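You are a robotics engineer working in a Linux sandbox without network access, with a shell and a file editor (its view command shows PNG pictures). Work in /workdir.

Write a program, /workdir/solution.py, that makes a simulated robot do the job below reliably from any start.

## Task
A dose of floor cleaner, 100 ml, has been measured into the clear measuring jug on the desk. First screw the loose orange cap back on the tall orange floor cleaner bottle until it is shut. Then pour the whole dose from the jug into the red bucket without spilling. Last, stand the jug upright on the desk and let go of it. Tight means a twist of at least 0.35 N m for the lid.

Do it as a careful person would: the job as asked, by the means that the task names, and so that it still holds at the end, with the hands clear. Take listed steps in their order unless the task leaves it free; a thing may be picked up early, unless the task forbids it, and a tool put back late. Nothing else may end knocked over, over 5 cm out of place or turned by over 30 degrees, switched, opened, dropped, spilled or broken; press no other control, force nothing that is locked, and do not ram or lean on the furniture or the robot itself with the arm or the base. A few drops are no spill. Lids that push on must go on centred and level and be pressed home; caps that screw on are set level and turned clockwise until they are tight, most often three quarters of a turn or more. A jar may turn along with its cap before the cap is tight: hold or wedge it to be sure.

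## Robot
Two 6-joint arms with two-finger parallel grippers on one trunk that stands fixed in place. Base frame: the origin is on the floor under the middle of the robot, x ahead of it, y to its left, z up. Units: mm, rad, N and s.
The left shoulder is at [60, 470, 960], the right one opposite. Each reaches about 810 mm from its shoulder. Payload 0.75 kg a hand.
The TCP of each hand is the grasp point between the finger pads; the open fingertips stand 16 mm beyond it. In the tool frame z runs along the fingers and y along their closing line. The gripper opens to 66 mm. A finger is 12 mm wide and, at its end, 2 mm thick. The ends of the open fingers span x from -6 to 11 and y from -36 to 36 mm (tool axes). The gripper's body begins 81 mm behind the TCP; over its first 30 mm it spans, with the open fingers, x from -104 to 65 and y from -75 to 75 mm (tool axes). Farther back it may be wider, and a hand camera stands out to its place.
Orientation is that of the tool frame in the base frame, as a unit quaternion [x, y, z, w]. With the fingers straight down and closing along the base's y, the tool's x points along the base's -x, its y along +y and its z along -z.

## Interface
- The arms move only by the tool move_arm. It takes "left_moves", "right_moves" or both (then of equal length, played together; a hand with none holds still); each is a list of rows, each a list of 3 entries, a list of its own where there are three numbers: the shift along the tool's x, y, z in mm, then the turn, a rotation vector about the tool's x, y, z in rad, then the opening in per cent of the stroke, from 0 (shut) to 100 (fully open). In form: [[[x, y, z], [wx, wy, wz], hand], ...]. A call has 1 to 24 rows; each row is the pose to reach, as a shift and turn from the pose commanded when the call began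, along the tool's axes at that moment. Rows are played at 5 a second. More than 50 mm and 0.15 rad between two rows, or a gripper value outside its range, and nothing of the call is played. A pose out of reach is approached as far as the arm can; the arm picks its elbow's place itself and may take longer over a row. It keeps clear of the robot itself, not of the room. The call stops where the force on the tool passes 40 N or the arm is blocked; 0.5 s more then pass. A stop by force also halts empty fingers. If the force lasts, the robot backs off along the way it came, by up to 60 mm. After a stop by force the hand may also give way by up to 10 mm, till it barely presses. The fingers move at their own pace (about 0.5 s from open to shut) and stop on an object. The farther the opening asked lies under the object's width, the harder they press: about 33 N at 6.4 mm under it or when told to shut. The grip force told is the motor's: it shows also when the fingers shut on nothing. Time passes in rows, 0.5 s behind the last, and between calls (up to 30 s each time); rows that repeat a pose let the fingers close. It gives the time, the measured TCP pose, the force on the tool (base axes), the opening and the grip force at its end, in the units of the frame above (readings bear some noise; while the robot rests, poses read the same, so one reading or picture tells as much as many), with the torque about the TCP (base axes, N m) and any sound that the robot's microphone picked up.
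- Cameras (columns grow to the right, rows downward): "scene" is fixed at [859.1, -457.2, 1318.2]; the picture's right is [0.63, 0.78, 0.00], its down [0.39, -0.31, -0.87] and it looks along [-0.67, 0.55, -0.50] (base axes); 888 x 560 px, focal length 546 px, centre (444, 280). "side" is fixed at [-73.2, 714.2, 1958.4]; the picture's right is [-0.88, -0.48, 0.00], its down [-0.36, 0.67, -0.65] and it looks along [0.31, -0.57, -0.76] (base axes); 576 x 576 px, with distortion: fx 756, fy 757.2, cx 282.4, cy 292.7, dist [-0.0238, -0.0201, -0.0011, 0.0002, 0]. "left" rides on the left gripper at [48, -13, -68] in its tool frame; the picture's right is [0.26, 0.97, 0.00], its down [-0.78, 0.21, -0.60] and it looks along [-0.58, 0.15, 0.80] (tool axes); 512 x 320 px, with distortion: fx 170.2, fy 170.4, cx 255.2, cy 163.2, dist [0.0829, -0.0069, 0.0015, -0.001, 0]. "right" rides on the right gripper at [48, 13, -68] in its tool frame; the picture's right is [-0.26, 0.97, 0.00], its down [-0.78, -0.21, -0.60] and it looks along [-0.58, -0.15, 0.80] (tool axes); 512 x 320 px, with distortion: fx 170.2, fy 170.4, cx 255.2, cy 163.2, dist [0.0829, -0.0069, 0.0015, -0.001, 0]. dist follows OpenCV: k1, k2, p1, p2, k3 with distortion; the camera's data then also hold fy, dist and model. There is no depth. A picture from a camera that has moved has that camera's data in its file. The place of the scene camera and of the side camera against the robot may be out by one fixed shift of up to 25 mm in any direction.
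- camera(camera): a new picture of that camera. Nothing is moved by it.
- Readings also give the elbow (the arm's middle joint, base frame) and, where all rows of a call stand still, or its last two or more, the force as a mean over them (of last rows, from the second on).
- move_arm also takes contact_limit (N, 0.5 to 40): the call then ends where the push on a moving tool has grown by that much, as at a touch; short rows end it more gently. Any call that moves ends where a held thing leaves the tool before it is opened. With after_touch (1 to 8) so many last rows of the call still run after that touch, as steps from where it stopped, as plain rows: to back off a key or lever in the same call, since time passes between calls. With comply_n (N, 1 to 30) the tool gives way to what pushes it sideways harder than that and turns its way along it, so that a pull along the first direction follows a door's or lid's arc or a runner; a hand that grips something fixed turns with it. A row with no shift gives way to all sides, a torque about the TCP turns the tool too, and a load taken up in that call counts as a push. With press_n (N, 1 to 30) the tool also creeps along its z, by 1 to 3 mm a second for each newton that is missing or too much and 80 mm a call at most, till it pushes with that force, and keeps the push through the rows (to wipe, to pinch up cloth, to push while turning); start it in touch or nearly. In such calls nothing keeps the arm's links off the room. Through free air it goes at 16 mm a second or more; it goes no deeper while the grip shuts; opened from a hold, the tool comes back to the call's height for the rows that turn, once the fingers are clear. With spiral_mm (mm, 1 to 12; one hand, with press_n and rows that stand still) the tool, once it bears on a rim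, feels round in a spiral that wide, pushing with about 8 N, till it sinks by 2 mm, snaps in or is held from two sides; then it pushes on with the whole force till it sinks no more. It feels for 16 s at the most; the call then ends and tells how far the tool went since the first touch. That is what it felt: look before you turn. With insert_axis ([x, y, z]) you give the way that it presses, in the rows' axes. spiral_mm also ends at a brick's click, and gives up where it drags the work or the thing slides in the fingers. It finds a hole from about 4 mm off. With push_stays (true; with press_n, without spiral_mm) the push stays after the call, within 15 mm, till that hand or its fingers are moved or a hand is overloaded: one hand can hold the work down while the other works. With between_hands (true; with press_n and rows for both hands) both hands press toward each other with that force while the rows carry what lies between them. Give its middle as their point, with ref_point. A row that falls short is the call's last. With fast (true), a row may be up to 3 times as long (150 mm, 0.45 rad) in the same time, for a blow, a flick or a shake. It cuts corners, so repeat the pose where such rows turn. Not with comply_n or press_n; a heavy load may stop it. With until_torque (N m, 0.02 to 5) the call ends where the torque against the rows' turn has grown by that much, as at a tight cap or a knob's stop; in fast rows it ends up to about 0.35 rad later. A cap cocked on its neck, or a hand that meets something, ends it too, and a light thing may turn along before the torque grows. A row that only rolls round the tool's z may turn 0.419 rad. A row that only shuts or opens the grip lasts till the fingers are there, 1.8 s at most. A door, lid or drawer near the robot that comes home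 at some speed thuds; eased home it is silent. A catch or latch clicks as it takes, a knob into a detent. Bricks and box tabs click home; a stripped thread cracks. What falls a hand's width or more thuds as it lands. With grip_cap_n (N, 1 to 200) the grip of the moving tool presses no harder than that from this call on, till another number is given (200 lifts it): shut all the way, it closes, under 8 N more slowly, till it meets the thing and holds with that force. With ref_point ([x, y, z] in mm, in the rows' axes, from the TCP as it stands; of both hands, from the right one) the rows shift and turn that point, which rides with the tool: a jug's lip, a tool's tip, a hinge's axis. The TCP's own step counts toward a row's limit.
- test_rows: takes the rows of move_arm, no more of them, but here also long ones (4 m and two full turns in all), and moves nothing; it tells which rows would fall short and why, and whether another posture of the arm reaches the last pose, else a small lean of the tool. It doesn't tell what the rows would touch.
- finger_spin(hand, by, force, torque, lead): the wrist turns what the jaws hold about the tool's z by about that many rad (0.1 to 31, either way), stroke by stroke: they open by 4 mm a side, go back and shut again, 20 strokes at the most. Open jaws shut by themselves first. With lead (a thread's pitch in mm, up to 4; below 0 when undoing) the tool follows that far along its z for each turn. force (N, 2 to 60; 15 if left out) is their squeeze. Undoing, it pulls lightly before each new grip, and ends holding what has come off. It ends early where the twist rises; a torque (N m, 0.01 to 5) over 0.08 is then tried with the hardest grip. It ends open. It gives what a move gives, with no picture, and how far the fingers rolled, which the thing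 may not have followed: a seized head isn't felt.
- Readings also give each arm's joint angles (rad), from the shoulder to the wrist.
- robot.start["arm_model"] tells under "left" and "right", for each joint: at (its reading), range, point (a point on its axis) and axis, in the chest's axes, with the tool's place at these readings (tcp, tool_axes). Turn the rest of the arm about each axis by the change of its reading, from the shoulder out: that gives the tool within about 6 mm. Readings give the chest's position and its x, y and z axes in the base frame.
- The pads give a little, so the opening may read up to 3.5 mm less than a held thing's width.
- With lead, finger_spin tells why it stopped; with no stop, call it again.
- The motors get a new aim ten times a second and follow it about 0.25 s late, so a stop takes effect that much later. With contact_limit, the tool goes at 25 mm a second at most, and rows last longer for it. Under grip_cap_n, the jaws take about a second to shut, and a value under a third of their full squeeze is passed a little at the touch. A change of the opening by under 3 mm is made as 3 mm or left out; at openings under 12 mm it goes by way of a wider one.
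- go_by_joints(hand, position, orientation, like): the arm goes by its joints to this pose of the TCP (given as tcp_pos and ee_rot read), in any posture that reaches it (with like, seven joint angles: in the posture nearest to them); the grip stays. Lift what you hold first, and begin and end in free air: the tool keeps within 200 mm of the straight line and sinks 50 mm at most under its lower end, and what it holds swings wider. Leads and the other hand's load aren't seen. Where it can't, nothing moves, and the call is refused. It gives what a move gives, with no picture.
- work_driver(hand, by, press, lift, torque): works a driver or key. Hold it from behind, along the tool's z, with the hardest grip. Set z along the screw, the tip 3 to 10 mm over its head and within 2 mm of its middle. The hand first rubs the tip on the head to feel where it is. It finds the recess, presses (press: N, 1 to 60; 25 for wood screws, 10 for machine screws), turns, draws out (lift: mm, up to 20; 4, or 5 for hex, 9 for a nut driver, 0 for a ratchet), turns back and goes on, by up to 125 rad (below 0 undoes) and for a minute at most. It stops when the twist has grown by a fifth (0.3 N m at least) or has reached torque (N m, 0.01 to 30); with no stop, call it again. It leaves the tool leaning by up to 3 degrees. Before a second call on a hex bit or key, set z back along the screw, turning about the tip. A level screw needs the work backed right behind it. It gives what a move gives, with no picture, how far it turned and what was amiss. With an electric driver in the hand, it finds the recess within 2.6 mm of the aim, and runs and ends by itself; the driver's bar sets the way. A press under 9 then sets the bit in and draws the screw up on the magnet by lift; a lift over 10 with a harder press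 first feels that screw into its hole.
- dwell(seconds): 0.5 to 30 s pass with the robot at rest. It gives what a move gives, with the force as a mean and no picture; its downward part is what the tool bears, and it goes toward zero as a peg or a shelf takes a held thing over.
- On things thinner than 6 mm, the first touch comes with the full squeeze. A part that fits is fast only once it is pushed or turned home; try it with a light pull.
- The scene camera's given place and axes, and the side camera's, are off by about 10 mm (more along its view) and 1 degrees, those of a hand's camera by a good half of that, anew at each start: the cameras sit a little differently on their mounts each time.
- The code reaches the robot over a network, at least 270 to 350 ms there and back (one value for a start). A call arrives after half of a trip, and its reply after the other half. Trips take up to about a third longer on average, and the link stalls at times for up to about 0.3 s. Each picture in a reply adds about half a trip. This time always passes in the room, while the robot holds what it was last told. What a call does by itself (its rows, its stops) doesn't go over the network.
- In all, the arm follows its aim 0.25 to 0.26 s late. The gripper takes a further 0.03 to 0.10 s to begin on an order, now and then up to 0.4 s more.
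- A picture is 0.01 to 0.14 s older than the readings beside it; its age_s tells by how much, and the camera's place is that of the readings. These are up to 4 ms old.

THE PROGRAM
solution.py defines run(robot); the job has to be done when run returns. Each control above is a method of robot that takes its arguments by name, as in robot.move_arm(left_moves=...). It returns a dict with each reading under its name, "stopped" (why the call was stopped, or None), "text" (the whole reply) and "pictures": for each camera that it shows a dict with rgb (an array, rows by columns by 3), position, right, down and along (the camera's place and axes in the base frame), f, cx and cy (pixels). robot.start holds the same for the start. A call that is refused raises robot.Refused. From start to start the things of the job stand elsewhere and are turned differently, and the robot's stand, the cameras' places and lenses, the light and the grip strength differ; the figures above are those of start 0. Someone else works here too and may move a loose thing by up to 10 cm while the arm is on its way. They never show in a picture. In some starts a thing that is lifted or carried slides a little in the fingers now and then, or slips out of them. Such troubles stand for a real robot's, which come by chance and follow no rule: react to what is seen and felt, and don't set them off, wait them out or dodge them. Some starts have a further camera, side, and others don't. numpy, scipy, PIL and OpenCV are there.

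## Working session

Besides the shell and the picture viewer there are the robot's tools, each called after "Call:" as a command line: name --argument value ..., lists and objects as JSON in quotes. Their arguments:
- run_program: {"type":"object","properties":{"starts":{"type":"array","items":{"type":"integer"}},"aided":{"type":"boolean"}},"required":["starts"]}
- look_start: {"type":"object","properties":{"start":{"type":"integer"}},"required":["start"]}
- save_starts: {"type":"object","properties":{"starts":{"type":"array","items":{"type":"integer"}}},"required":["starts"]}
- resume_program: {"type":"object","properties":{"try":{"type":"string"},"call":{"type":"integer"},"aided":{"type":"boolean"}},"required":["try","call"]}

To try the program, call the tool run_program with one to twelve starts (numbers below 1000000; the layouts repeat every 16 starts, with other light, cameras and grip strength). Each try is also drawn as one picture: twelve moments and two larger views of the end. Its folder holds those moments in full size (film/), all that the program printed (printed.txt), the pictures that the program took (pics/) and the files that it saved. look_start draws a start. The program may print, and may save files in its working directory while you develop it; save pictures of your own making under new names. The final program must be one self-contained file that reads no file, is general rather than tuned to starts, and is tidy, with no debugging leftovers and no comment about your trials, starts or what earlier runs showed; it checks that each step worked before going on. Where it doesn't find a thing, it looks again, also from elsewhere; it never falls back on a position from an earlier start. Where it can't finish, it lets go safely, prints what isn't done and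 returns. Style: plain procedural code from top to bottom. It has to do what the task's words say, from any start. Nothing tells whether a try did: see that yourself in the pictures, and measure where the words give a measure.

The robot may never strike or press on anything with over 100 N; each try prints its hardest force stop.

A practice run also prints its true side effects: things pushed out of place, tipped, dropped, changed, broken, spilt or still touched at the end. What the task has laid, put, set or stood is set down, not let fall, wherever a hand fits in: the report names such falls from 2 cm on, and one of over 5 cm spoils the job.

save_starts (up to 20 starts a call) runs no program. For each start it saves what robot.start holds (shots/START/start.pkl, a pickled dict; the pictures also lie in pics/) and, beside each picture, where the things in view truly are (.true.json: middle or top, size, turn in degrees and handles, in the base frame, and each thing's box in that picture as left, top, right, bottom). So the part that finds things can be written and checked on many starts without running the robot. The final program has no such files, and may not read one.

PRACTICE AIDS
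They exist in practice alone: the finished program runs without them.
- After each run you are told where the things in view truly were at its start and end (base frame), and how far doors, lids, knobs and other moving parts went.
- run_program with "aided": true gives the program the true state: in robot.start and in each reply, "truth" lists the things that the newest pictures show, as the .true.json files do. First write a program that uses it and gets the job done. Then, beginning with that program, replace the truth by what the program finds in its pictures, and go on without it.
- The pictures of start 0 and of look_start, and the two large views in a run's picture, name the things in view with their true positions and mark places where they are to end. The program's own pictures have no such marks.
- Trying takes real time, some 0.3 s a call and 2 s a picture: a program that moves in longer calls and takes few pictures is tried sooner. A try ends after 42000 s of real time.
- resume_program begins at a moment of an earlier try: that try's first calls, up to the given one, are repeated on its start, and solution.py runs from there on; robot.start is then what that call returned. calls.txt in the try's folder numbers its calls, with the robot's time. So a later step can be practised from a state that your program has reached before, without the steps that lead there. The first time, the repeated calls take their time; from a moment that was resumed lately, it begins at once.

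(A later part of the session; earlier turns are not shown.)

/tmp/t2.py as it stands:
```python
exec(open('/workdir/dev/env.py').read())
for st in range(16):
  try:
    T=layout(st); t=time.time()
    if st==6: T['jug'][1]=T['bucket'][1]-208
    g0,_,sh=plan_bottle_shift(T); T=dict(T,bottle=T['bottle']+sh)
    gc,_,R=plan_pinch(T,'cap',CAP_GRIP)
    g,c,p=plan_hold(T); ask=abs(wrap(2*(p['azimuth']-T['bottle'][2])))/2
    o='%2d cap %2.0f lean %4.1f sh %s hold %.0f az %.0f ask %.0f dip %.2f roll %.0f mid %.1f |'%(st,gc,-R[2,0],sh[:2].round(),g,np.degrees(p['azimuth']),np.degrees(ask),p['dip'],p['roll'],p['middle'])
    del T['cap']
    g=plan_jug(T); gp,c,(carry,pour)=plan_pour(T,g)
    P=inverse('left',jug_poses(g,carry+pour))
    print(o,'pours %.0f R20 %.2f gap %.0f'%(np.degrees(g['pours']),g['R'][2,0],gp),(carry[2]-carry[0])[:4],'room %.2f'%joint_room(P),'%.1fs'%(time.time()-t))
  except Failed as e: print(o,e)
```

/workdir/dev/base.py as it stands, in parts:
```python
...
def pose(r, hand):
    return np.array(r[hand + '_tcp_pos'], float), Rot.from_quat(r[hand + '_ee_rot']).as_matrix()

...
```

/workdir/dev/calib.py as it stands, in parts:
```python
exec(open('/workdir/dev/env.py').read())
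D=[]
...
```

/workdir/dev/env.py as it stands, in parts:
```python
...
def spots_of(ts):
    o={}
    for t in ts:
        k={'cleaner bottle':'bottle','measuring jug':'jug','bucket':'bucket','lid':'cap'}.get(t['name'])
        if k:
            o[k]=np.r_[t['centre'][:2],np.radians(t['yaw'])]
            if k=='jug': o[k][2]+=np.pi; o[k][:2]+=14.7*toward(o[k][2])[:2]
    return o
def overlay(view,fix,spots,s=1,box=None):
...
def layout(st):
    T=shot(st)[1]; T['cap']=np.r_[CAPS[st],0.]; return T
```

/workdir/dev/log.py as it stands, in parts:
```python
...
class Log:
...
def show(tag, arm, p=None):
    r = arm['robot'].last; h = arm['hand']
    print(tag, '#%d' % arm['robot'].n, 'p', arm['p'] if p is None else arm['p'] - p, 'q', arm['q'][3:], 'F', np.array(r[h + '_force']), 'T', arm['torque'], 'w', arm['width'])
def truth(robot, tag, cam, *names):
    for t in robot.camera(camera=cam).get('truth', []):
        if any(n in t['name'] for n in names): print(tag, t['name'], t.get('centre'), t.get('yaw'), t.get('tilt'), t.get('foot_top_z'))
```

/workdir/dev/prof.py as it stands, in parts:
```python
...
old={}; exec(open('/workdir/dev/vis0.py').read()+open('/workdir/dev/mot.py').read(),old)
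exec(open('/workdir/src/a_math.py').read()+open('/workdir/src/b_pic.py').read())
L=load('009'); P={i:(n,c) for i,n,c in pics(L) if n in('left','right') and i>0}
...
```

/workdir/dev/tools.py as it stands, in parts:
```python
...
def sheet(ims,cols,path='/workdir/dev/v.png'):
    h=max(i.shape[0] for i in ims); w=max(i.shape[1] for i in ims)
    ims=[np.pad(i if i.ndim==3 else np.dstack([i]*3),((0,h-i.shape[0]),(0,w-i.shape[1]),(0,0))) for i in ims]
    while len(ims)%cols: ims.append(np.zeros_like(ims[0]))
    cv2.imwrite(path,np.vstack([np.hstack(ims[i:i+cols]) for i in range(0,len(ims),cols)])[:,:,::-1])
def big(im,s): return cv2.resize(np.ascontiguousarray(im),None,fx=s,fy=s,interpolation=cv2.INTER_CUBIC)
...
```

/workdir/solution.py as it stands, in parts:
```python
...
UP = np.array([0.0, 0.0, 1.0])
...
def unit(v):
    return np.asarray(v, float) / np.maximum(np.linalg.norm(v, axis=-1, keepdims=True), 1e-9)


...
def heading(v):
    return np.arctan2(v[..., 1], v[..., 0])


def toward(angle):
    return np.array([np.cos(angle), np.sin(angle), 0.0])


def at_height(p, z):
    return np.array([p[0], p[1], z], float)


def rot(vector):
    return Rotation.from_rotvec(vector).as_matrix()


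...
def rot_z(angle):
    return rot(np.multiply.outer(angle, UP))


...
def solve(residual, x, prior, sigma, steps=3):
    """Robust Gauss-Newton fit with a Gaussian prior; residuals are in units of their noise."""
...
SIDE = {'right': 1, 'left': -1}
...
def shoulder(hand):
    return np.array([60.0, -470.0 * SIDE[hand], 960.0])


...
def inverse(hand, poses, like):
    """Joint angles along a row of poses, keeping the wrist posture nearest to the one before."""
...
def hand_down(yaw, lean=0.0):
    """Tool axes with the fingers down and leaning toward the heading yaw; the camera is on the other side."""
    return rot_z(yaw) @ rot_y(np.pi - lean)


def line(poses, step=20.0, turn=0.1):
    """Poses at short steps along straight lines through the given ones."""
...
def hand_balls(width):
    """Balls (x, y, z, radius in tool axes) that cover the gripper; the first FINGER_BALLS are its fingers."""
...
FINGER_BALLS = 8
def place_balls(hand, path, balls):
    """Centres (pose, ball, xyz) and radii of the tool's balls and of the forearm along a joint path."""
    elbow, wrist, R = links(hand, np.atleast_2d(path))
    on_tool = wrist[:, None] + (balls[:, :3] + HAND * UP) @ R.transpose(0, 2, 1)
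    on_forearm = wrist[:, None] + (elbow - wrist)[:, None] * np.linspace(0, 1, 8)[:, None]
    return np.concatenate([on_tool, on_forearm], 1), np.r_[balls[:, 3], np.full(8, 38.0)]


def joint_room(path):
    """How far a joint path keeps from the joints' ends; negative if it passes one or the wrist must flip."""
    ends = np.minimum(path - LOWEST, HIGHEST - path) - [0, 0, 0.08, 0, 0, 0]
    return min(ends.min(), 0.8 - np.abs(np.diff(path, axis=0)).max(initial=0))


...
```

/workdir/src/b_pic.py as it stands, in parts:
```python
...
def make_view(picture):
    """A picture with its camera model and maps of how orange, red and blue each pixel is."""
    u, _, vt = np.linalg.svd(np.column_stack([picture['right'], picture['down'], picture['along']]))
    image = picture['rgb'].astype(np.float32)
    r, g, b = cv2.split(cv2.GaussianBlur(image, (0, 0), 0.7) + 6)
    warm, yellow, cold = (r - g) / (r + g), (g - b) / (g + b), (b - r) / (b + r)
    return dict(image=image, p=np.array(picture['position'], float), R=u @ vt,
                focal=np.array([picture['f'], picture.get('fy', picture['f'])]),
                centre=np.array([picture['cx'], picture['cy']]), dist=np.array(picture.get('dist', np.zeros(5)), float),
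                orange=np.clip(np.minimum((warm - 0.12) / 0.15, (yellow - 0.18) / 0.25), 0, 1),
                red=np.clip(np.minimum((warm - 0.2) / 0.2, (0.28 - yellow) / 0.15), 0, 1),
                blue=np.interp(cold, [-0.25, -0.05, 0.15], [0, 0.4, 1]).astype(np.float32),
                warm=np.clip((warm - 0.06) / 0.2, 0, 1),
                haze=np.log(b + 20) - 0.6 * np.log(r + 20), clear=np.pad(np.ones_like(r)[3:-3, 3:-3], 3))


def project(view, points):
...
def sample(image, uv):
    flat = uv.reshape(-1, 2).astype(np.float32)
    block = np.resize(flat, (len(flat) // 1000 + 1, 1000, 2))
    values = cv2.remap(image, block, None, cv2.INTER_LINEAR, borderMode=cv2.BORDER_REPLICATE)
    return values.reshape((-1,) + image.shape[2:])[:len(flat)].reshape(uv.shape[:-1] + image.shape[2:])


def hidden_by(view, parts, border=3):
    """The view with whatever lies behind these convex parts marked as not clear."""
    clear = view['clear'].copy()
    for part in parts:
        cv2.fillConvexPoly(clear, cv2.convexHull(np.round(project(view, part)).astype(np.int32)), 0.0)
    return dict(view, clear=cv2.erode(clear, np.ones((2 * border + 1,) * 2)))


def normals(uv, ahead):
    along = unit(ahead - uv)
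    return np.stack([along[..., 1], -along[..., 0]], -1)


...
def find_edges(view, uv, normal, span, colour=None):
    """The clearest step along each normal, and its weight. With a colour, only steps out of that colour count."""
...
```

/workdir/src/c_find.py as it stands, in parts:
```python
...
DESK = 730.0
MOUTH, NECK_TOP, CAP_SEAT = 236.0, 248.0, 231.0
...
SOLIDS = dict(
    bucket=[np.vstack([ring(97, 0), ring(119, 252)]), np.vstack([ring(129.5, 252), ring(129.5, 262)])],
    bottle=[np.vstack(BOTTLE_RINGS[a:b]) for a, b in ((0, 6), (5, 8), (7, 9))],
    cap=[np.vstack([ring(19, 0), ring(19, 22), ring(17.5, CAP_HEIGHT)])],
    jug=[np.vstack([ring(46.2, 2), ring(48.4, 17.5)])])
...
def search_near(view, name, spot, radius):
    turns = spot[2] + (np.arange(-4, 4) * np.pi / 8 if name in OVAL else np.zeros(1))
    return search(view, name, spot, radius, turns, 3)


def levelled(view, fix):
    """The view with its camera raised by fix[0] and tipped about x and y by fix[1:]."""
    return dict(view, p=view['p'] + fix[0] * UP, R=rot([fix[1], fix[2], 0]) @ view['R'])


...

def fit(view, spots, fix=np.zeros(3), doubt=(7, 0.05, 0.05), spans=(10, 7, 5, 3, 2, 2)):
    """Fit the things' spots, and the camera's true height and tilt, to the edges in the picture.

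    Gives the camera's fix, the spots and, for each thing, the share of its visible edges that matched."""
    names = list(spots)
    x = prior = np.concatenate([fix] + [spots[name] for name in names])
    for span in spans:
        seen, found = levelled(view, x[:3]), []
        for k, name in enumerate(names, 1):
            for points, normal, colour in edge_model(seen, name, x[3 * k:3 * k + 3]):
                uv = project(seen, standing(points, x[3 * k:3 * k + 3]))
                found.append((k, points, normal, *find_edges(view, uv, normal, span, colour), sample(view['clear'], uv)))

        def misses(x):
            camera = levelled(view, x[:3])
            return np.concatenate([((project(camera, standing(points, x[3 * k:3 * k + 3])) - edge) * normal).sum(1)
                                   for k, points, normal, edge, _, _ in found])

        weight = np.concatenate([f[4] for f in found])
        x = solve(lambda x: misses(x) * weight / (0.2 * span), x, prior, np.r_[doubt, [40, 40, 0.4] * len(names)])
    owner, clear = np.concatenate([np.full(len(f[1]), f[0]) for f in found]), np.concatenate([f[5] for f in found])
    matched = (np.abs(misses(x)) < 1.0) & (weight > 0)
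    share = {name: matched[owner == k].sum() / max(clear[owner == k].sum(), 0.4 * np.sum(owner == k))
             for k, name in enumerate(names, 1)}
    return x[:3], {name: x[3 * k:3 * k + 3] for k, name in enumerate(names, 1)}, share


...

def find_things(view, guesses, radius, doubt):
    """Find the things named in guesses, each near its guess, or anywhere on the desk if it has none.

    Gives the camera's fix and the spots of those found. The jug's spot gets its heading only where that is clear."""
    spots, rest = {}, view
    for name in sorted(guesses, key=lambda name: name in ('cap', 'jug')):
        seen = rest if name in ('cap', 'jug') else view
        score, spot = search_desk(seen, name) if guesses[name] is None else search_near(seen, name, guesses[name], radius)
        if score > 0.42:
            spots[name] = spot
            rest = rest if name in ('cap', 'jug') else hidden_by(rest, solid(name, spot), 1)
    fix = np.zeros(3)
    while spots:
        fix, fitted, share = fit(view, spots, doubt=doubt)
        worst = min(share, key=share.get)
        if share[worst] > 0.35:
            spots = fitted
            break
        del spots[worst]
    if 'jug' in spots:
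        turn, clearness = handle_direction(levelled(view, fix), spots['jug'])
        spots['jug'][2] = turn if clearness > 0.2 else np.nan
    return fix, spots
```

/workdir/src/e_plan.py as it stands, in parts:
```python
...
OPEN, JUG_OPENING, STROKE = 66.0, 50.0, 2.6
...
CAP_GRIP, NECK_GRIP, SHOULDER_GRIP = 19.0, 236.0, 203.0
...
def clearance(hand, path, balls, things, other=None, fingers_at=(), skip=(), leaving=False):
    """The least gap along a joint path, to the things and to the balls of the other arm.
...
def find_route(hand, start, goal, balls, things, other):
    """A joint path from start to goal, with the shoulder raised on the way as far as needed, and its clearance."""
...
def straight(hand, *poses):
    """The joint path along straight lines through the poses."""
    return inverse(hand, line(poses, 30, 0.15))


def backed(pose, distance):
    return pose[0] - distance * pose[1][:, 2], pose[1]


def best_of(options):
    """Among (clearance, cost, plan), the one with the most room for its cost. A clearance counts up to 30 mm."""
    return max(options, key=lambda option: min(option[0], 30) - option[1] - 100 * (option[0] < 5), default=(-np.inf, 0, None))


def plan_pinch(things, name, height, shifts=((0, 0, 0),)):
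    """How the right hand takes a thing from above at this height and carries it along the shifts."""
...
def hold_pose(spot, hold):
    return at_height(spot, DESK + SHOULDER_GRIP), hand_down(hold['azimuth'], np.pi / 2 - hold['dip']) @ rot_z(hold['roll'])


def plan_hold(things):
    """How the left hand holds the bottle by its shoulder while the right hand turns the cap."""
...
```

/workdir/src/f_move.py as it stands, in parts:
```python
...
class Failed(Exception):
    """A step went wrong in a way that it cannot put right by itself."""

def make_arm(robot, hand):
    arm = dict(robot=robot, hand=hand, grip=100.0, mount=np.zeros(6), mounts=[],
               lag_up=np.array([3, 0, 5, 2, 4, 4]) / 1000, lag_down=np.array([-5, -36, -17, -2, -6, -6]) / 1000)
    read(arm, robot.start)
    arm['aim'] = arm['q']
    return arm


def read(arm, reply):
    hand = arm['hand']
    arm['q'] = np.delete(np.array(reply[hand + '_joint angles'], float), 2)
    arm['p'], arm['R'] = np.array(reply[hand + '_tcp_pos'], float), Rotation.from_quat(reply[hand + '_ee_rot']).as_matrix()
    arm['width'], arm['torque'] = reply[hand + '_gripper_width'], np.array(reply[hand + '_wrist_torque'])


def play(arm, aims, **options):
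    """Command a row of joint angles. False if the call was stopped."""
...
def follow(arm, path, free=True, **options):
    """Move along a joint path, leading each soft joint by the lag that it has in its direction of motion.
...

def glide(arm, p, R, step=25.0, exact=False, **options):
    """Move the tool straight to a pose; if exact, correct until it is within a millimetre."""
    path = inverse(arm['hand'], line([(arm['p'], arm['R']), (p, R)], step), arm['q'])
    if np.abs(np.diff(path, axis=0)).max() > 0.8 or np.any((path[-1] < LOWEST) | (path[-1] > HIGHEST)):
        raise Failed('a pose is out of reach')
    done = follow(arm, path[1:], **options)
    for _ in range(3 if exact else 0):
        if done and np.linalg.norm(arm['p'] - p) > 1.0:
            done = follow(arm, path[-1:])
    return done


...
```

```bash
cd /workdir
cp /tmp/t2.py dev/plantest.py
python3 - <<'E'
s=open('src/f_move.py').read()
s=s.replace('''def make_arm(robot, hand):
    arm = dict(robot=robot, hand=hand, grip=100.0, mount=np.zeros(6), mounts=[],
''','''def make_arm(robot, hand, things):
    arm = dict(robot=robot, hand=hand, things=things, grip=100.0, mounts=[], fix=np.zeros(3), load=None,
''')
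a=s.index('def glide')
s=s[:a]+'''def within_reach(hand, p, R):
    """The pose, with the tool tipped outward as little as it takes for the arm to get there."""
    axis = np.cross(R[:, 2], toward(heading(p - shoulder(hand))))
    for angle in np.arange(0, 0.3, 0.01):
        if joint_room(inverse(hand, [(p, rot(angle * axis) @ R)])) > -0.02:
            return p, rot(angle * axis) @ R
    raise Failed('a pose is out of reach')


def glide(arm, pose, step=25.0, exact=False):
    """Move the tool straight to a pose through free air; if exact, correct until it is within a millimetre."""
    p, R = within_reach(arm['hand'], *pose)
    path = inverse(arm['hand'], line([(arm['p'], arm['R']), (p, R)], step))
    if np.abs(np.diff(path, axis=0)).max() > 0.8:
        raise Failed('a joint would have to turn right round')
    move(arm, path[1:])
    for _ in range(3 if exact else 0):
        if np.linalg.norm(arm['p'] - p) > 1.0:
            move(arm, path[-1:])


def move(arm, path):
    if not follow(arm, path):
        raise Failed(f"the {arm['hand']} arm was stopped on its way")


def balls_of(arm):
    return place_balls(arm['hand'], arm['q'], hand_balls(arm['width']))


def travel(arm, pose):
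    """Go round the things and the other arm to a pose."""
    goal = inverse(arm['hand'], [within_reach(arm['hand'], *pose)])[0]
    gap, path = find_route(arm['hand'], arm['q'], goal, hand_balls(arm['width']), arm['things'], balls_of(arm['other']))
    if gap < 0:
        raise Failed(f"there is no clear way for the {arm['hand']} arm")
    move(arm, path[1:])


def park(arm):
    travel(arm, (np.array([250.0, -440.0 * SIDE[arm['hand']], 1170.0]), hand_down(0.0)))


def set_grip(arm, width):
    """Set the opening in mm, with 0 to squeeze."""
    arm['grip'] = width / 0.66
    play(arm, [arm['aim']] * 4)


def lower_onto(arm, pose, beyond):
    """Sink toward a pose in short steps, and at most so far beyond it, until the hand stays behind. True if it did."""
    p, R = pose
    for height in np.arange(arm['p'][2] - 3, p[2] - beyond - 0.1, -3.0):
        moved = follow(arm, inverse(arm['hand'], [(at_height(p, height), R)]), free=False)
        if not moved or arm['p'][2] > height + 3.5:
            return True
    return False
'''
open('src/f_move.py','w').write(s)
s=open('src/b_pic.py').read()
s=s.replace("warm=np.clip((warm - 0.06) / 0.2, 0, 1),","warm=np.clip((warm - 0.06) / 0.2, 0, 1), dark=1 - np.sqrt(image.max(2) / 255),")
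open('src/b_pic.py','w').write(s)
s=open('src/c_find.py').read()
s=s.replace("def find_things(view, guesses, radius, doubt):","def find_things(view, guesses, radius, doubt, fix=np.zeros(3)):")
s=s.replace("spots, rest = {}, view\n","spots, rest = {}, levelled(view, fix)\n").replace("seen = rest if name in ('cap', 'jug') else view","seen = rest if name in ('cap', 'jug') else levelled(view, fix)")
s=s.replace("""    fix = np.zeros(3)
    while spots:
        fix, fitted, share = fit(view, spots, doubt=doubt)
""","""    while spots:
        better, fitted, share = fit(view, spots, fix, doubt)
""").replace("            spots = fitted\n","            fix, spots = better, fitted\n")
s=s.replace("def fit(view, spots, fix=np.zeros(3), doubt=(7, 0.05, 0.05), spans=(10, 7, 5, 3, 2, 2)):","def fit(view, spots, fix, doubt, spans=(10, 7, 5, 3, 2, 2)):")
open('src/c_find.py','w').write(s)
E
cat > src/g_look.py <<'E'
# ---------------------------------------------------------------- looking

NAMES = ('bucket', 'bottle', 'jug', 'cap')
FIXED_DOUBT, HAND_DOUBT = (15, 0.015, 0.015), (6, 0.04, 0.04)
CORNERS = unit(np.array([d for d in product((-1, 0, 1), repeat=3) if any(d)]))


def on_tool(arm, points):
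    return arm['p'] + np.asarray(points, float) @ arm['R'].T


def remounted(view, arm, mount):
    """The view with its camera shifted by mount[:3] and turned by mount[3:], in tool axes."""
    return dict(view, p=view['p'] + arm['R'] @ mount[:3], R=rot(arm['R'] @ mount[3:]) @ view['R'])


def fit_mount(arm, view):
    """Where the hand's camera truly sits, from the edges of the open fingers, and the share of them that matched."""
    h, points, ahead = arm['width'] / 2, [], []
    for s in (-1, 1):
        back, middle, front = np.array([[8.9, s * (h + 1.9), 12.4], [8.9, s * (h + 0.15), 12.4], [-0.9, s * (h + 0.15), 12.4]])
        for a, b, n in ((back + [6.6, s * 11.7, -30], back, 24), (middle, front, 12), (front, front + [-9.9, s * 2.4, -30], 24)):
            points.append(np.linspace(0.88 * a + 0.12 * b, 0.12 * a + 0.88 * b, n))
            ahead.append(points[-1] - s * unit(b - a))
    points = on_tool(arm, np.vstack(points))
    normal = normals(project(view, points), project(view, on_tool(arm, np.vstack(ahead))))
    shifts = np.array(list(product(np.arange(-16, 16.1, 1.33), repeat=3)))
    uv = project(view, points[::2] - (shifts @ arm['R'].T)[:, None])
    step = sample(view['dark'], uv - 3 * normal[::2]) - sample(view['dark'], uv + 3 * normal[::2])
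    mount = np.r_[shifts[np.clip(step, -0.12, 0.2).mean(1).argmax()], 0, 0, 0]
    for span in (6, 4, 2, 2):
        edge, weight = find_edges(view, project(remounted(view, arm, mount), points), normal, span, 'dark')

        def misses(mount):
            return ((project(remounted(view, arm, mount), points) - edge) * normal).sum(1)

        mount = solve(lambda mount: misses(mount) * weight / 0.3, mount, np.zeros(6), [5, 5, 5, 0.008, 0.008, 0.008])
    return np.mean((np.abs(misses(mount)) < 0.7) & (weight > 0)), mount


def ball_parts(arm):
    centres, radii = balls_of(arm)
    return list(centres[0, :, None] + radii[:, None, None] * CORNERS)


def hand_view(arm):
    """A new picture of the hand's camera, with the fingers, the cap in them and the other arm marked as hiding."""
    view = make_view(arm['robot'].camera(camera=arm['hand'])['pictures'][arm['hand']])
    if arm['width'] > OPEN - 2 and sum(share > 0.9 for share, _ in arm['mounts']) < 3:
        arm['mounts'].append(fit_mount(arm, view))
    if arm['mounts']:
        best = max(share for share, _ in arm['mounts'])
        view = remounted(view, arm, np.mean([mount for share, mount in arm['mounts'] if share > best - 0.05], 0))
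    finger = np.array([[-0.9, 0, 12.4], [8.9, 0, 12.4], [8.9, 2, 12.4], [22, 25, -48], [-21, 5, -48], [28, 5, -48], [-21, 25, -48]])
    parts = [on_tool(arm, (finger + [0, arm['width'] / 2, 0]) * [1, s, 1]) for s in (-1, 1)]
    if arm['load'] and arm['load']['name'] == 'cap':
        parts.append(on_tool(arm, arm['load']['p'] + SOLIDS['cap'][0] @ arm['load']['R'].T))
    return hidden_by(view, parts + [part for part in ball_parts(arm['other']) if (part[0] - view['p']) @ view['R'][:, 2] > 60])


def as_read(arm, pose):
    """What the arm must read to truly be at a pose among the things that its camera saw last."""
    untip = rot([arm['fix'][1], arm['fix'][2], 0]).T
    return arm['eye'] + untip @ (pose[0] - arm['eye'] - arm['fix'][0] * UP), untip @ pose[1]


def look(arm, guesses, radius, doubt=HAND_DOUBT):
    """Look with the hand's camera and note where the things are. Gives the names of those seen."""
    view, things = hand_view(arm), arm['things']
    arm['fix'], spots = find_things(view, guesses, radius, doubt, arm['fix'])
    arm['eye'] = view['p']
    for name, spot in spots.items():
        if np.isnan(spot[2]) and name in things:
            spot[2] = things[name][2]
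        if not np.isnan(spot[2]):
            things[name] = spot
    return [name for name in spots if name in things]


def fixed_look(arm, camera, guesses, radius=0):
    """The spots of the things as a fixed camera sees them, which may all be off by a few centimetres."""
    view = make_view(arm['robot'].camera(camera=camera)['pictures'][camera])
    return find_things(hidden_by(view, ball_parts(arm) + ball_parts(arm['other']), 1), guesses, radius, FIXED_DOUBT)[1]


def lookout(arm, target, aside):
    """A high pose from which the hand's camera has the target ahead of its fingers."""
    outward = target[:2] - shoulder(arm['hand'])[:2]
    back = np.clip(np.linalg.norm(outward) - 420, 20, 200)
    return at_height(target[:2] - back * unit(outward), 1110), hand_down(heading(outward) + aside, back / 500)


def survey(arm, names):
    """Find these things: roughly with the fixed cameras, then from above with the hand, from several places if need be."""
    things = arm['things']
    for camera in ('scene', 'side'):
        missing = [name for name in names if name not in things]
        if missing and camera in arm['robot'].start['pictures']:
            found = fixed_look(arm, camera, dict.fromkeys(names))
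            things.update({name: np.nan_to_num(found[name]) for name in missing if name in found})
    unseen = list(names)
    for attempt, aside in enumerate((0.0, 0.0, 0.6, -0.6, 0.0, 0.0)):
        known = [things[name] for name in unseen if name in things]
        target = np.mean(known, 0) if known and attempt < 4 else np.array([400.0, 250.0 * (attempt % 2) - 220.0])
        travel(arm, lookout(arm, target, aside))
        arm['fix'] = np.zeros(3)
        guesses = {name: None if attempt and name in unseen else things.get(name) for name in names}
        unseen = [name for name in set(unseen) - set(look(arm, guesses, 50))]
        if not unseen:
            return
    raise Failed(f"the {' and the '.join(unseen)} cannot be found")


def approach(arm, name, pose_at, distances=(110, 45)):
    """Close in along the tool's axis on the pose that pose_at gives for a thing's spot, looking and correcting on the way."""
    things = arm['things']
    planned = things[name]
    travel(arm, backed(pose_at(planned), distances[0]))
    for distance in (*distances[1:], 0):
        if name not in look(arm, things, 27) or np.linalg.norm((things[name] - planned)[:2]) > 30:
            raise Failed(f'the {name} is not where it was')
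        glide(arm, backed(as_read(arm, pose_at(things[name])), distance), exact=True)
E
cat > src/h_job.py <<'E'
# ---------------------------------------------------------------- the job

def grasp(arm, name, width):
    """Shut the fingers on a thing of about this width, and note how it sits in them."""
    set_grip(arm, 0)
    if abs(arm['width'] - width) > max(0.2 * width, 5):
        raise Failed(f'the fingers missed the {name}')
    p, R = as_read(arm, (at_height(arm['things'][name], DESK), np.eye(3)))
    arm['load'] = dict(name=name, p=(p - arm['p']) @ arm['R'], R=arm['R'].T @ R, width=arm['width'], home=(arm['p'], arm['R']))


def check_load(arm):
    if arm['width'] < 0.5 * arm['load']['width']:
        name, arm['load'] = arm['load']['name'], None
        raise Failed(f'the {name} slipped out of the fingers')


def let_go(arm, distance=70):
    arm['load'] = None
    set_grip(arm, OPEN)
    glide(arm, backed((arm['p'], arm['R']), distance))


def set_down(arm, pose):
    """Stand what the hand holds on the desk, where the hand has about this pose, and let go of it."""
    glide(arm, (pose[0] + 9 * UP, pose[1]), step=10, exact=True)
    if not lower_onto(arm, pose, 24):
        raise Failed(f"the {arm['load']['name']} does not meet the desk")
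    follow(arm, [arm['q']], free=False)
    let_go(arm)


def shift_bottle(right, shift):
    things = right['things']
    gap, _, R = plan_pinch(things, 'bottle', NECK_GRIP, [0 * UP, 15 * UP, shift + 15 * UP, shift])
    if gap < 4:
        raise Failed('there is no room to shift the bottle')
    approach(right, 'bottle', lambda spot: (at_height(spot, DESK + NECK_GRIP), R), (90, 45))
    grasp(right, 'bottle', 33)
    p, R = right['load']['home']
    glide(right, (p + 15 * UP, R), step=4)
    glide(right, (p + shift + 15 * UP, R), step=6)
    check_load(right)
    things['bottle'] = things['bottle'] + shift
    set_down(right, (p + shift, R))


def pick_cap(right):
    things = right['things']
    gap, _, R = plan_pinch(things, 'cap', CAP_GRIP)
    if gap < 4:
        raise Failed('there is no room to pick up the cap')
    approach(right, 'cap', lambda spot: (at_height(spot, DESK + CAP_GRIP), R))
    grasp(right, 'cap', 38)
    right['load']['p'][1] = 0.0
    del things['cap']
    glide(right, backed(right['load']['home'], 90))
    check_load(right)


def hold_bottle(left):
    gap, _, hold = plan_hold(left['things'])
    if gap < 2:
        raise Failed('there is no room for both hands at the bottle')
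    approach(left, 'bottle', lambda spot: hold_pose(spot, hold), (70, 45))
    set_grip(left, 0)
    if left['width'] < 30:
        raise Failed('the fingers missed the bottle')
    return hold['middle']


def plan_seat(right):
    """The poses from which the right hand looks at the bottle's mouth and has the cap in it seated there."""
    load, things, options = right['load'], right['things'], []
    for yaw in np.arange(24) * np.pi / 12:
        R = rot_z(yaw) @ load['R'].T
        seated = at_height(things['bottle'], DESK + CAP_SEAT) - R @ load['p'], R
        looking = at_height(things['bottle'], DESK + MOUTH) - R @ [25, 0, 62], R
        path = straight('right', looking, (seated[0] + 25 * UP, R), seated)
        gap = clearance('right', path, hand_balls(48)[FINGER_BALLS:], things, balls_of(right['other']), skip=('bottle',))
        options.append((gap, abs(path[-1, 5]), (looking, R)))
    return best_of(options)[2]


def seat_cap(right):
    """Set the cap level on the neck and feel it down over the neck."""
    load, things = right['load'], right['things']
    looking, R = plan_seat(right)
    travel(right, looking)
    check_load(right)
    right['fix'] = np.zeros(3)
    if 'bottle' not in look(right, dict(bottle=things['bottle']), 27):
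        raise Failed('the mouth of the bottle cannot be seen')
    p, R = as_read(right, (at_height(things['bottle'], DESK + CAP_SEAT) - R @ load['p'], R))
    glide(right, (p + (NECK_TOP - CAP_SEAT + 7) * UP, R), step=10, exact=True)
    return p, R
E
cat > dev/e11.py <<'E'
def run(robot):
    robot = Log(robot); things = {}
    right, left = make_arm(robot, 'right', things), make_arm(robot, 'left', things)
    right['other'], left['other'] = left, right
    survey(right, NAMES); print(things, right['fix'])
    park(left)
    pick_cap(right); show('cap', right); print(right['load']['p'], right['fix'], right['mounts'])
    park(right)
    hold_bottle(left); show('hold', left); print(things['bottle'], left['fix'], left['mounts']); truth(robot, 'held', 'left', 'bottle')
    p, R = seat_cap(right); show('over', right, p); print(things['bottle'], right['fix']); truth(robot, 'over', 'right', 'bottle', 'lid')
    r = robot.move_arm(right_moves=[[[0, 0, 0], [0, 0, 0], 0]] * 5, press_n=8, spiral_mm=6, insert_axis=(-UP @ right['R']).tolist())
    read(right, r); show('spiral', right, p); print([l for l in r['text'].split('\n') if not l.startswith(('left', 'right', 'chest'))]); truth(robot, 'seat', 'right', 'bottle', 'lid')
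    r = robot.move_arm(right_moves=[[[0, 0, 0], [0, 0, 0], 0]] * 3); read(right, r); show('rest', right, p)
E
cat > dev/build.sh <<'E'
#!/bin/sh
cd /workdir && cat $(for f in src/*.py; do echo $f; done) "$@" > solution.py && python3 -m py_compile solution.py && rm -rf __pycache__
E
chmod +x dev/build.sh; dev/build.sh dev/log.py dev/e11.py
```

```text
(no output)
```

Call:
run_program --starts '[1]' --aided true

```text
start 1: the program crashed; ended at 36 s after 19 calls; force stops 1, the hardest at 41 N; side effects: none; picture: runs/013_start1/film.png
truly, at the start (base frame, mm): cleaner bottle middle [357.0, -79.0, 854.0], turned 162.0 degrees; measuring jug middle [345.0, 40.0, 802.0], turned 180.0 degrees; bucket middle [414.0, 252.0, 862.0], turned -179.0 degrees; office desk top [400.0, 80.0, 730.0], turned -90.0 degrees; bucket handle middle [411.0, 376.0, 968.0], turned to 93.0 degrees (shut 93.0, open -93.0); keyboard print key middle [431.0, -474.0, 746.0], slid to -0.0 (shut 0.0, open 2.0); keyboard mail key middle [428.0, -526.0, 746.0], slid to -0.0 (shut 0.0, open 2.0); keyboard save key middle [435.0, -422.0, 746.0], slid to -0.0 (shut 0.0, open 2.0); keyboard m key middle [457.0, -477.0, 746.0], slid to -0.0 (shut 0.0, open 2.0); keyboard n key middle [458.0, -458.0, 746.0], slid to -0.0 (shut 0.0, open 2.0); keyboard back key middle [455.0, -506.0, 746.0], slid to -0.0 (shut 0.0, open 2.0); keyboard b key middle [460.0, -439.0, 746.0], slid to -0.0 (shut 0.0, open 2.0); keyboard enter key middle [453.0, -534.0, 746.0], slid to -0.0 (shut 0.0, open 2.0); keyboard v key middle [461.0, -420.0, 746.0], slid to -0.0 (shut 0.0, open 2.0); keyboard space key middle [438.0, -370.0, 746.0], slid to -0.0 (shut 0.0, open 2.0); keyboard c key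 middle [462.0, -401.0, 746.0], slid to -0.0 (shut 0.0, open 2.0)
truly, at the end (base frame, mm): cleaner bottle middle [357.0, -79.0, 854.0], turned 162.0 degrees; measuring jug middle [345.0, 40.0, 802.0], turned 180.0 degrees; bucket middle [414.0, 252.0, 862.0], turned -179.0 degrees; office desk top [400.0, 80.0, 730.0], turned -90.0 degrees; lid middle [320.0, -180.0, 742.0], turned -90.0 degrees; keyboard space key middle [438.0, -370.0, 746.0], slid to -0.0 (shut 0.0, open 2.0); keyboard z key middle [465.0, -363.0, 746.0], slid to -0.0 (shut 0.0, open 2.0); keyboard a key middle [484.0, -360.0, 746.0], slid to -0.0 (shut 0.0, open 2.0); keyboard x key middle [464.0, -382.0, 746.0], slid to -0.0 (shut 0.0, open 2.0); keyboard q key middle [504.0, -358.0, 746.0], slid to -0.0 (shut 0.0, open 2.0); keyboard s key middle [483.0, -379.0, 746.0], slid to -0.0 (shut 0.0, open 2.0); keyboard c key middle [462.0, -401.0, 746.0], slid to -0.0 (shut 0.0, open 2.0); keyboard save key middle [435.0, -422.0, 746.0], slid to -0.0 (shut 0.0, open 2.0); keyboard w key middle [502.0, -377.0, 746.0], slid to -0.0 (shut 0.0, open 2.0); keyboard d key middle [482.0, -398.0, 746.0], slid to -0.0 (shut 0.0, open 2.0); bucket handle middle [411.0, 376.0, 968.0], turned to 93.0 degrees (shut 93.0, open -93.0)
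truly, parts that move: bucket handle turns from 93 (shut) to -93 (open) degrees: 93 at the start, 93 to 93 on the way, 93 at the end; keyboard print key slides from 0 (shut) to 2 (open) mm: -0 at the start, -0 to -0 on the way, -0 at the end; keyboard mail key slides from 0 (shut) to 2 (open) mm: -0 at the start, -0 to -0 on the way, -0 at the end; keyboard save key slides from 0 (shut) to 2 (open) mm: -0 at the start, -0 to -0 on the way, -0 at the end; keyboard m key slides from 0 (shut) to 2 (open) mm: -0 at the start, -0 to -0 on the way, -0 at the end; keyboard n key slides from 0 (shut) to 2 (open) mm: -0 at the start, -0 to -0 on the way, -0 at the end; keyboard back key slides from 0 (shut) to 2 (open) mm: -0 at the start, -0 to -0 on the way, -0 at the end; keyboard b key slides from 0 (shut) to 2 (open) mm: -0 at the start, -0 to -0 on the way, -0 at the end
{'bucket': array([436.09, 243.69,   0.32]), 'bottle': array([366.32, -78.57,   2.77]), 'jug': array([368.44,  31.81,   6.21]), 'cap': array([ 325.83, -175.77,    0.05])} [-0.75  0.02  0.  ]
  ! 19 ['stopped in row 2 (right hand): the force on the tool passed its limit at 41 N (the readings are from after the stop); the commanded pose is now the measured one']
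Traceback (most recent call last):
  File "solution.py", line 982, in run
    pick_cap(right); show('cap', right); print(right['load']['p'], right['fix'], right['mounts'])
    ~~~~~~~~^^^^^^^
  File "solution.py", line 911, in pick_cap
    approach(right, 'cap', lambda spot: (at_height(spot, DESK + CAP_GRIP), R))
    ~~~~~~~~^^^^^^^^^^^^^^^^^^^^^^^^^^^^^^^^^^^^^^^^^^^^^^^^^^^^^^^^^^^^^^^^^^
  File "solution.py", line 858, in approach
    glide(arm, backed(as_read(arm, pose_at(things[name])), distance), exact=True)
    ~~~~~^^^^^^^^^^^^^^^^^^^^^^^^^^^^^^^^^^^^^^^^^^^^^^^^^^^^^^^^^^^^^^^^^^^^^^^^
  File "solution.py", line 698, in glide
    move(arm, path[-1:])
    ~~~~^^^^^^^^^^^^^^^^
  File "solution.py", line 703, in move
    raise Failed(f"the {arm['hand']} arm was stopped on its way")
<run_path>.Failed: the right arm was stopped on its way
```

```bash
cd /workdir && cat >> dev/env.py <<'E'
class Fake:
    def __init__(s,L): s.start=L[0][2]; s.pic=None
    def camera(s,camera): return s.pic
def replay(run):
    """yields (i, camera name, arm (or right), truth spots) at each camera call, with arms read up to there"""
    L=load(run); rb=Fake(L); th={}; A={h:make_arm(rb,h,th) for h in SIDE}; A['right']['other'],A['left']['other']=A['left'],A['right']
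    for i,(n,kw,o) in enumerate(L):
        if n=='camera':
            rb.pic=o; yield i,kw['camera'],A.get(kw['camera'],A['right']),spots_of(o.get('truth') or [])
        else:
            for a in A.values(): read(a,o)
def moves(run,a=0,b=None):
    for i,(n,kw,o) in list(enumerate(load(run)))[a:b]:
        if n=='camera': print(i,'cam',kw['camera'])
        else:
            h='left' if 'left_moves' in kw or kw.get('hand')=='left' else 'right'
            print(i,n[:4],h,o[h+'_tcp_pos'],'F',o[h+'_force'],'Tz',o[h+'_wrist_torque'][2],'w',o[h+'_gripper_width'],(o['stopped'] or '')[:40])
E
cat > /tmp/t.py <<'E'
exec(open('/workdir/dev/env.py').read())
moves('013',3)
ims=[]
for i,cam,arm,T in replay('013'):
    if cam not in SIDE: continue
    th=arm['things']
    if not th: th.update(layout(1))
    seen=look(arm,th,27); print(i,seen,arm['fix'],{n:th[n] for n in seen},arm['mounts'][-1])
    ims.append(overlay(hand_view(arm),arm['fix'],{n:th[n] for n in seen},1.6))
sheet(ims,2)
E
python3 /tmp/t.py
```

```text
3 cam right
4 move right [307.2, -199.7, 1115.2] F [-1.9, -2.1, -10.7] Tz 0.03 w 65.9 
5 cam right
6 move left [251.1, 434.3, 1179.3] F [9.4, -3.6, 11.5] Tz 0.06 w 65.9 
7 move left [245.4, 443.7, 1174.0] F [8.5, -2.9, 11.5] Tz 0.1 w 65.9 
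8 move right [345.5, -189.9, 938.1] F [0.7, 1.7, 6.3] Tz 0.09 w 65.9 
9 move right [336.5, -199.9, 856.0] F [-5.0, -4.0, 3.0] Tz 0.03 w 65.9 
10 cam right
11 move right [326.4, -191.0, 796.7] F [4.2, 2.2, 6.3] Tz 0.16 w 65.9 
12 move right [321.9, -190.9, 793.3] F [0.5, -1.6, 4.1] Tz -0.01 w 65.9 
13 move right [324.5, -189.1, 794.7] F [-4.1, -5.2, -6.1] Tz -0.03 w 65.9 
14 move right [322.9, -189.4, 794.4] F [7.8, 8.4, -6.3] Tz 0.07 w 65.9 
15 cam right
16 move right [318.7, -184.1, 749.8] F [3.4, 2.1, 16.2] Tz 0.0 w 65.9 
17 move right [318.6, -183.9, 749.9] F [2.9, -1.9, 23.0] Tz 0.29 w 65.9 
18 move right [318.7, -183.8, 749.9] F [-7.9, -15.4, 30.6] Tz 0.36 w 65.9 
19 move right [318.4, -183.8, 750.0] F [-0.5, 0.4, 5.3] Tz 0.02 w 65.9 stopped in row 2 (right hand): the force
3 ['bottle', 'bucket', 'jug'] [-0.97 -0.01  0.  ] {'bottle': array([357.66, -85.75,   2.79]), 'bucket': array([435.53, 243.48,  -3.36]), 'jug': array([367.72,  32.04,   6.21])} (np.float64(0.7916666666666666), array([-2.8 ,  3.01, -0.36, -0.01, -0.  , -0.  ]))
5 ['bottle', 'bucket', 'cap'] [-1.    0.01  0.01] {'bottle': array([364.83, -81.12,   2.78]), 'bucket': array([452.73, 260.44,  -3.44]), 'cap': array([ 324.25, -178.73,    0.01])} (np.float64(0.9583333333333334), array([-3.8 ,  2.73,  0.07, -0.01, -0.  , -0.  ]))
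10 ['cap'] [-1.36  0.01  0.03] {'cap': array([ 315.05, -180.33,   -0.04])} (np.float64(1.0), array([-3.04,  2.23,  0.04, -0.01, -0.01, -0.01]))
15 ['cap'] [-0.81  0.05  0.15] {'cap': array([ 300.52, -176.34,    0.39])} (np.float64(1.0), array([-3.04,  2.23,  0.04, -0.01, -0.01, -0.01]))
```

View /workdir/dev/v.png

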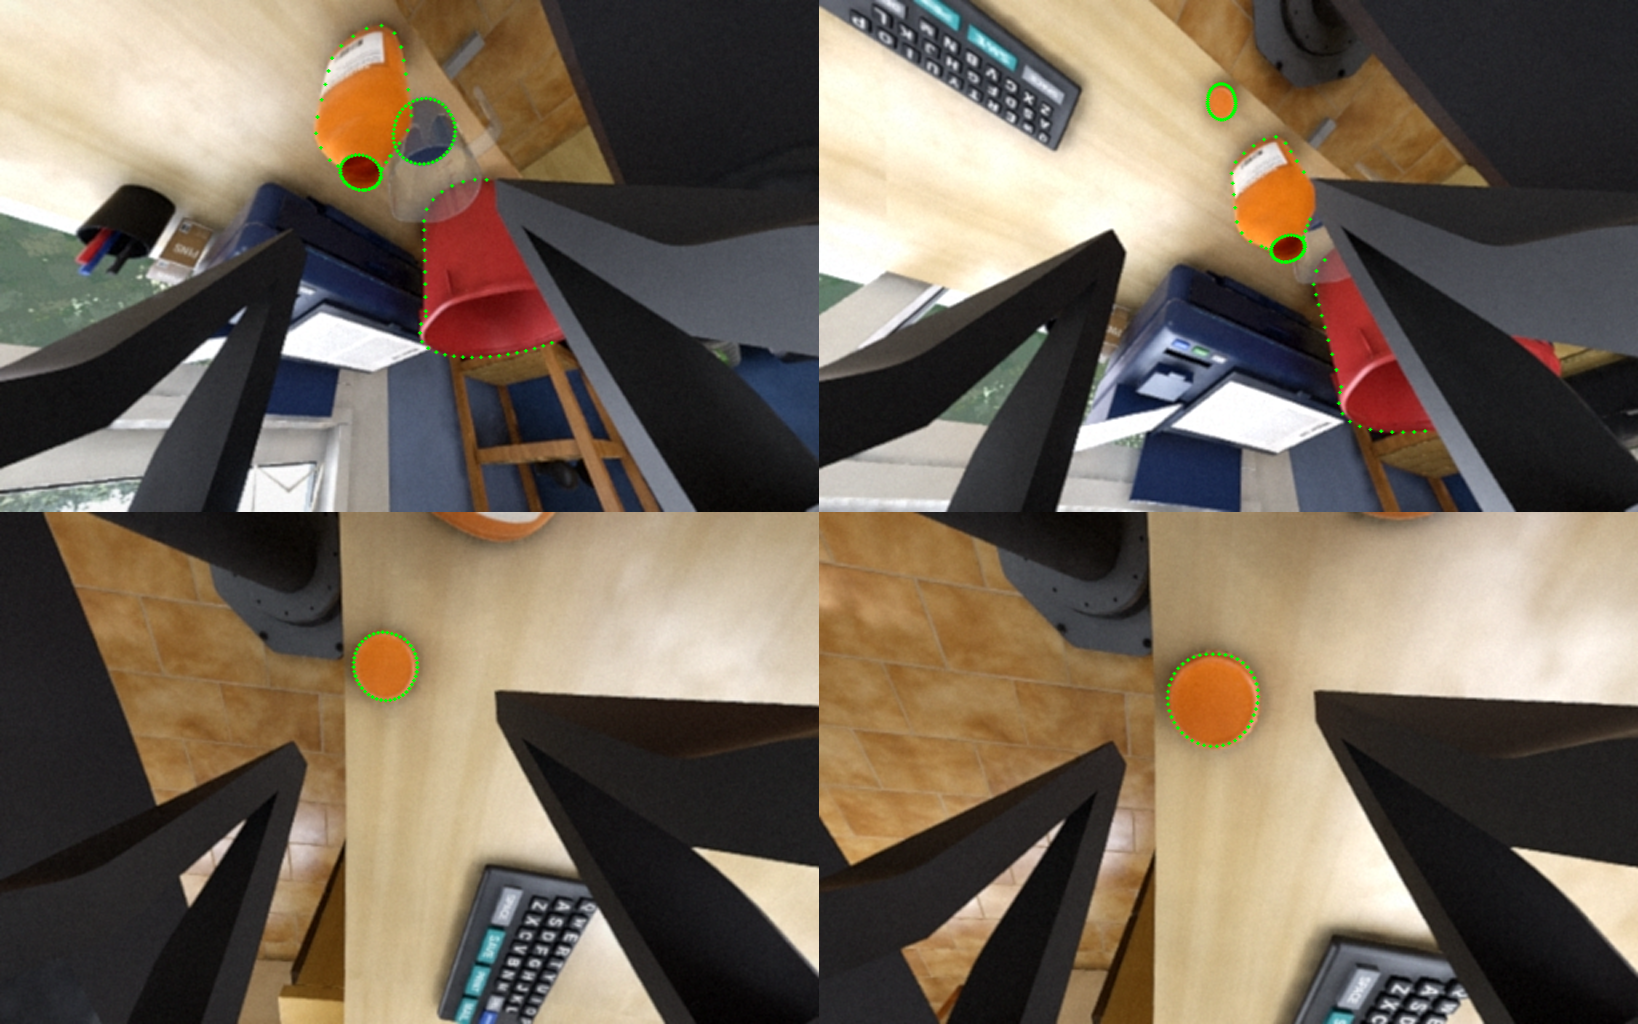

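```bash
cd /workdir && cat > /tmp/t.py <<'E'
exec(open('/workdir/dev/env.py').read())
ims=[]
for run in ('013','011','004'):
  for i,cam,arm,T in replay(run):
    if cam!='right' or arm['p'][2]>870 or arm['width']<60: continue
    v=hand_view(arm); uv=project(v,np.array([320,-180,750.])).astype(int); c=v['image'][max(0,uv[1]-55):uv[1]+55,uv[0]-55:uv[0]+55]
    ims.append(big(c.astype(np.uint8),3.5))
    out=[]
    for col in ('warm',None,'orange'):
        EDGE_COLOUR['cap']=col
        sp=search_near(v,'cap',np.array([320,-180,0.]),15)[1]
        fix,s,q=fit(v,dict(cap=sp),np.zeros(3),(8,.001,.001)); out.append((col,np.r_[s['cap'][:2],730-fix[0]].round(1).tolist(),round(q['cap'],2)))
    print(run,i,arm['p'][2],out)
    if (run,i)==('013',15): print(v['image'][126,[258,272,274,276,277,278,279,280,281,282,284,288]].astype(int).tolist())
sheet(ims,4)
E
python3 /tmp/t.py
```

```text
013 10 856.0 [('warm', [321.0, -182.7, 731.6], np.float64(0.97)), (None, [321.0, -182.8, 731.0], np.float64(0.96)), ('orange', [321.0, -182.8, 731.1], np.float64(0.96))]
013 15 794.4 [('warm', [319.0, -181.7, 729.4], np.float64(0.78)), (None, [318.5, -183.6, 725.1], np.float64(0.83)), ('orange', [318.5, -183.4, 725.5], np.float64(0.76))]
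[[201, 106, 32], [236, 155, 109], [195, 140, 98], [160, 129, 93], [158, 132, 96], [162, 137, 101], [166, 140, 102], [171, 144, 106], [176, 148, 109], [182, 154, 116], [190, 162, 121], [196, 168, 126]]
011 50 784.4 [('warm', [321.2, -179.0, 734.9], np.float64(0.88)), (None, [321.3, -179.1, 734.7], np.float64(0.86)), ('orange', [321.3, -179.1, 734.8], np.float64(0.78))]
004 7 809.6 [('warm', [321.5, -179.7, 733.4], np.float64(0.92)), (None, [318.4, -187.8, 717.1], np.float64(0.66)), ('orange', [321.5, -180.0, 732.7], np.float64(0.86))]
004 12 779.7 [('warm', [321.0, -179.1, 734.5], np.float64(0.92)), (None, [321.0, -179.0, 734.8], np.float64(0.8)), ('orange', [321.0, -179.2, 734.4], np.float64(0.79))]
004 18 754.7 [('warm', [320.7, -178.0, 735.6], np.float64(0.93)), (None, [320.5, -178.5, 734.8], np.float64(0.92)), ('orange', [320.6, -178.3, 735.2], np.float64(0.86))]
```

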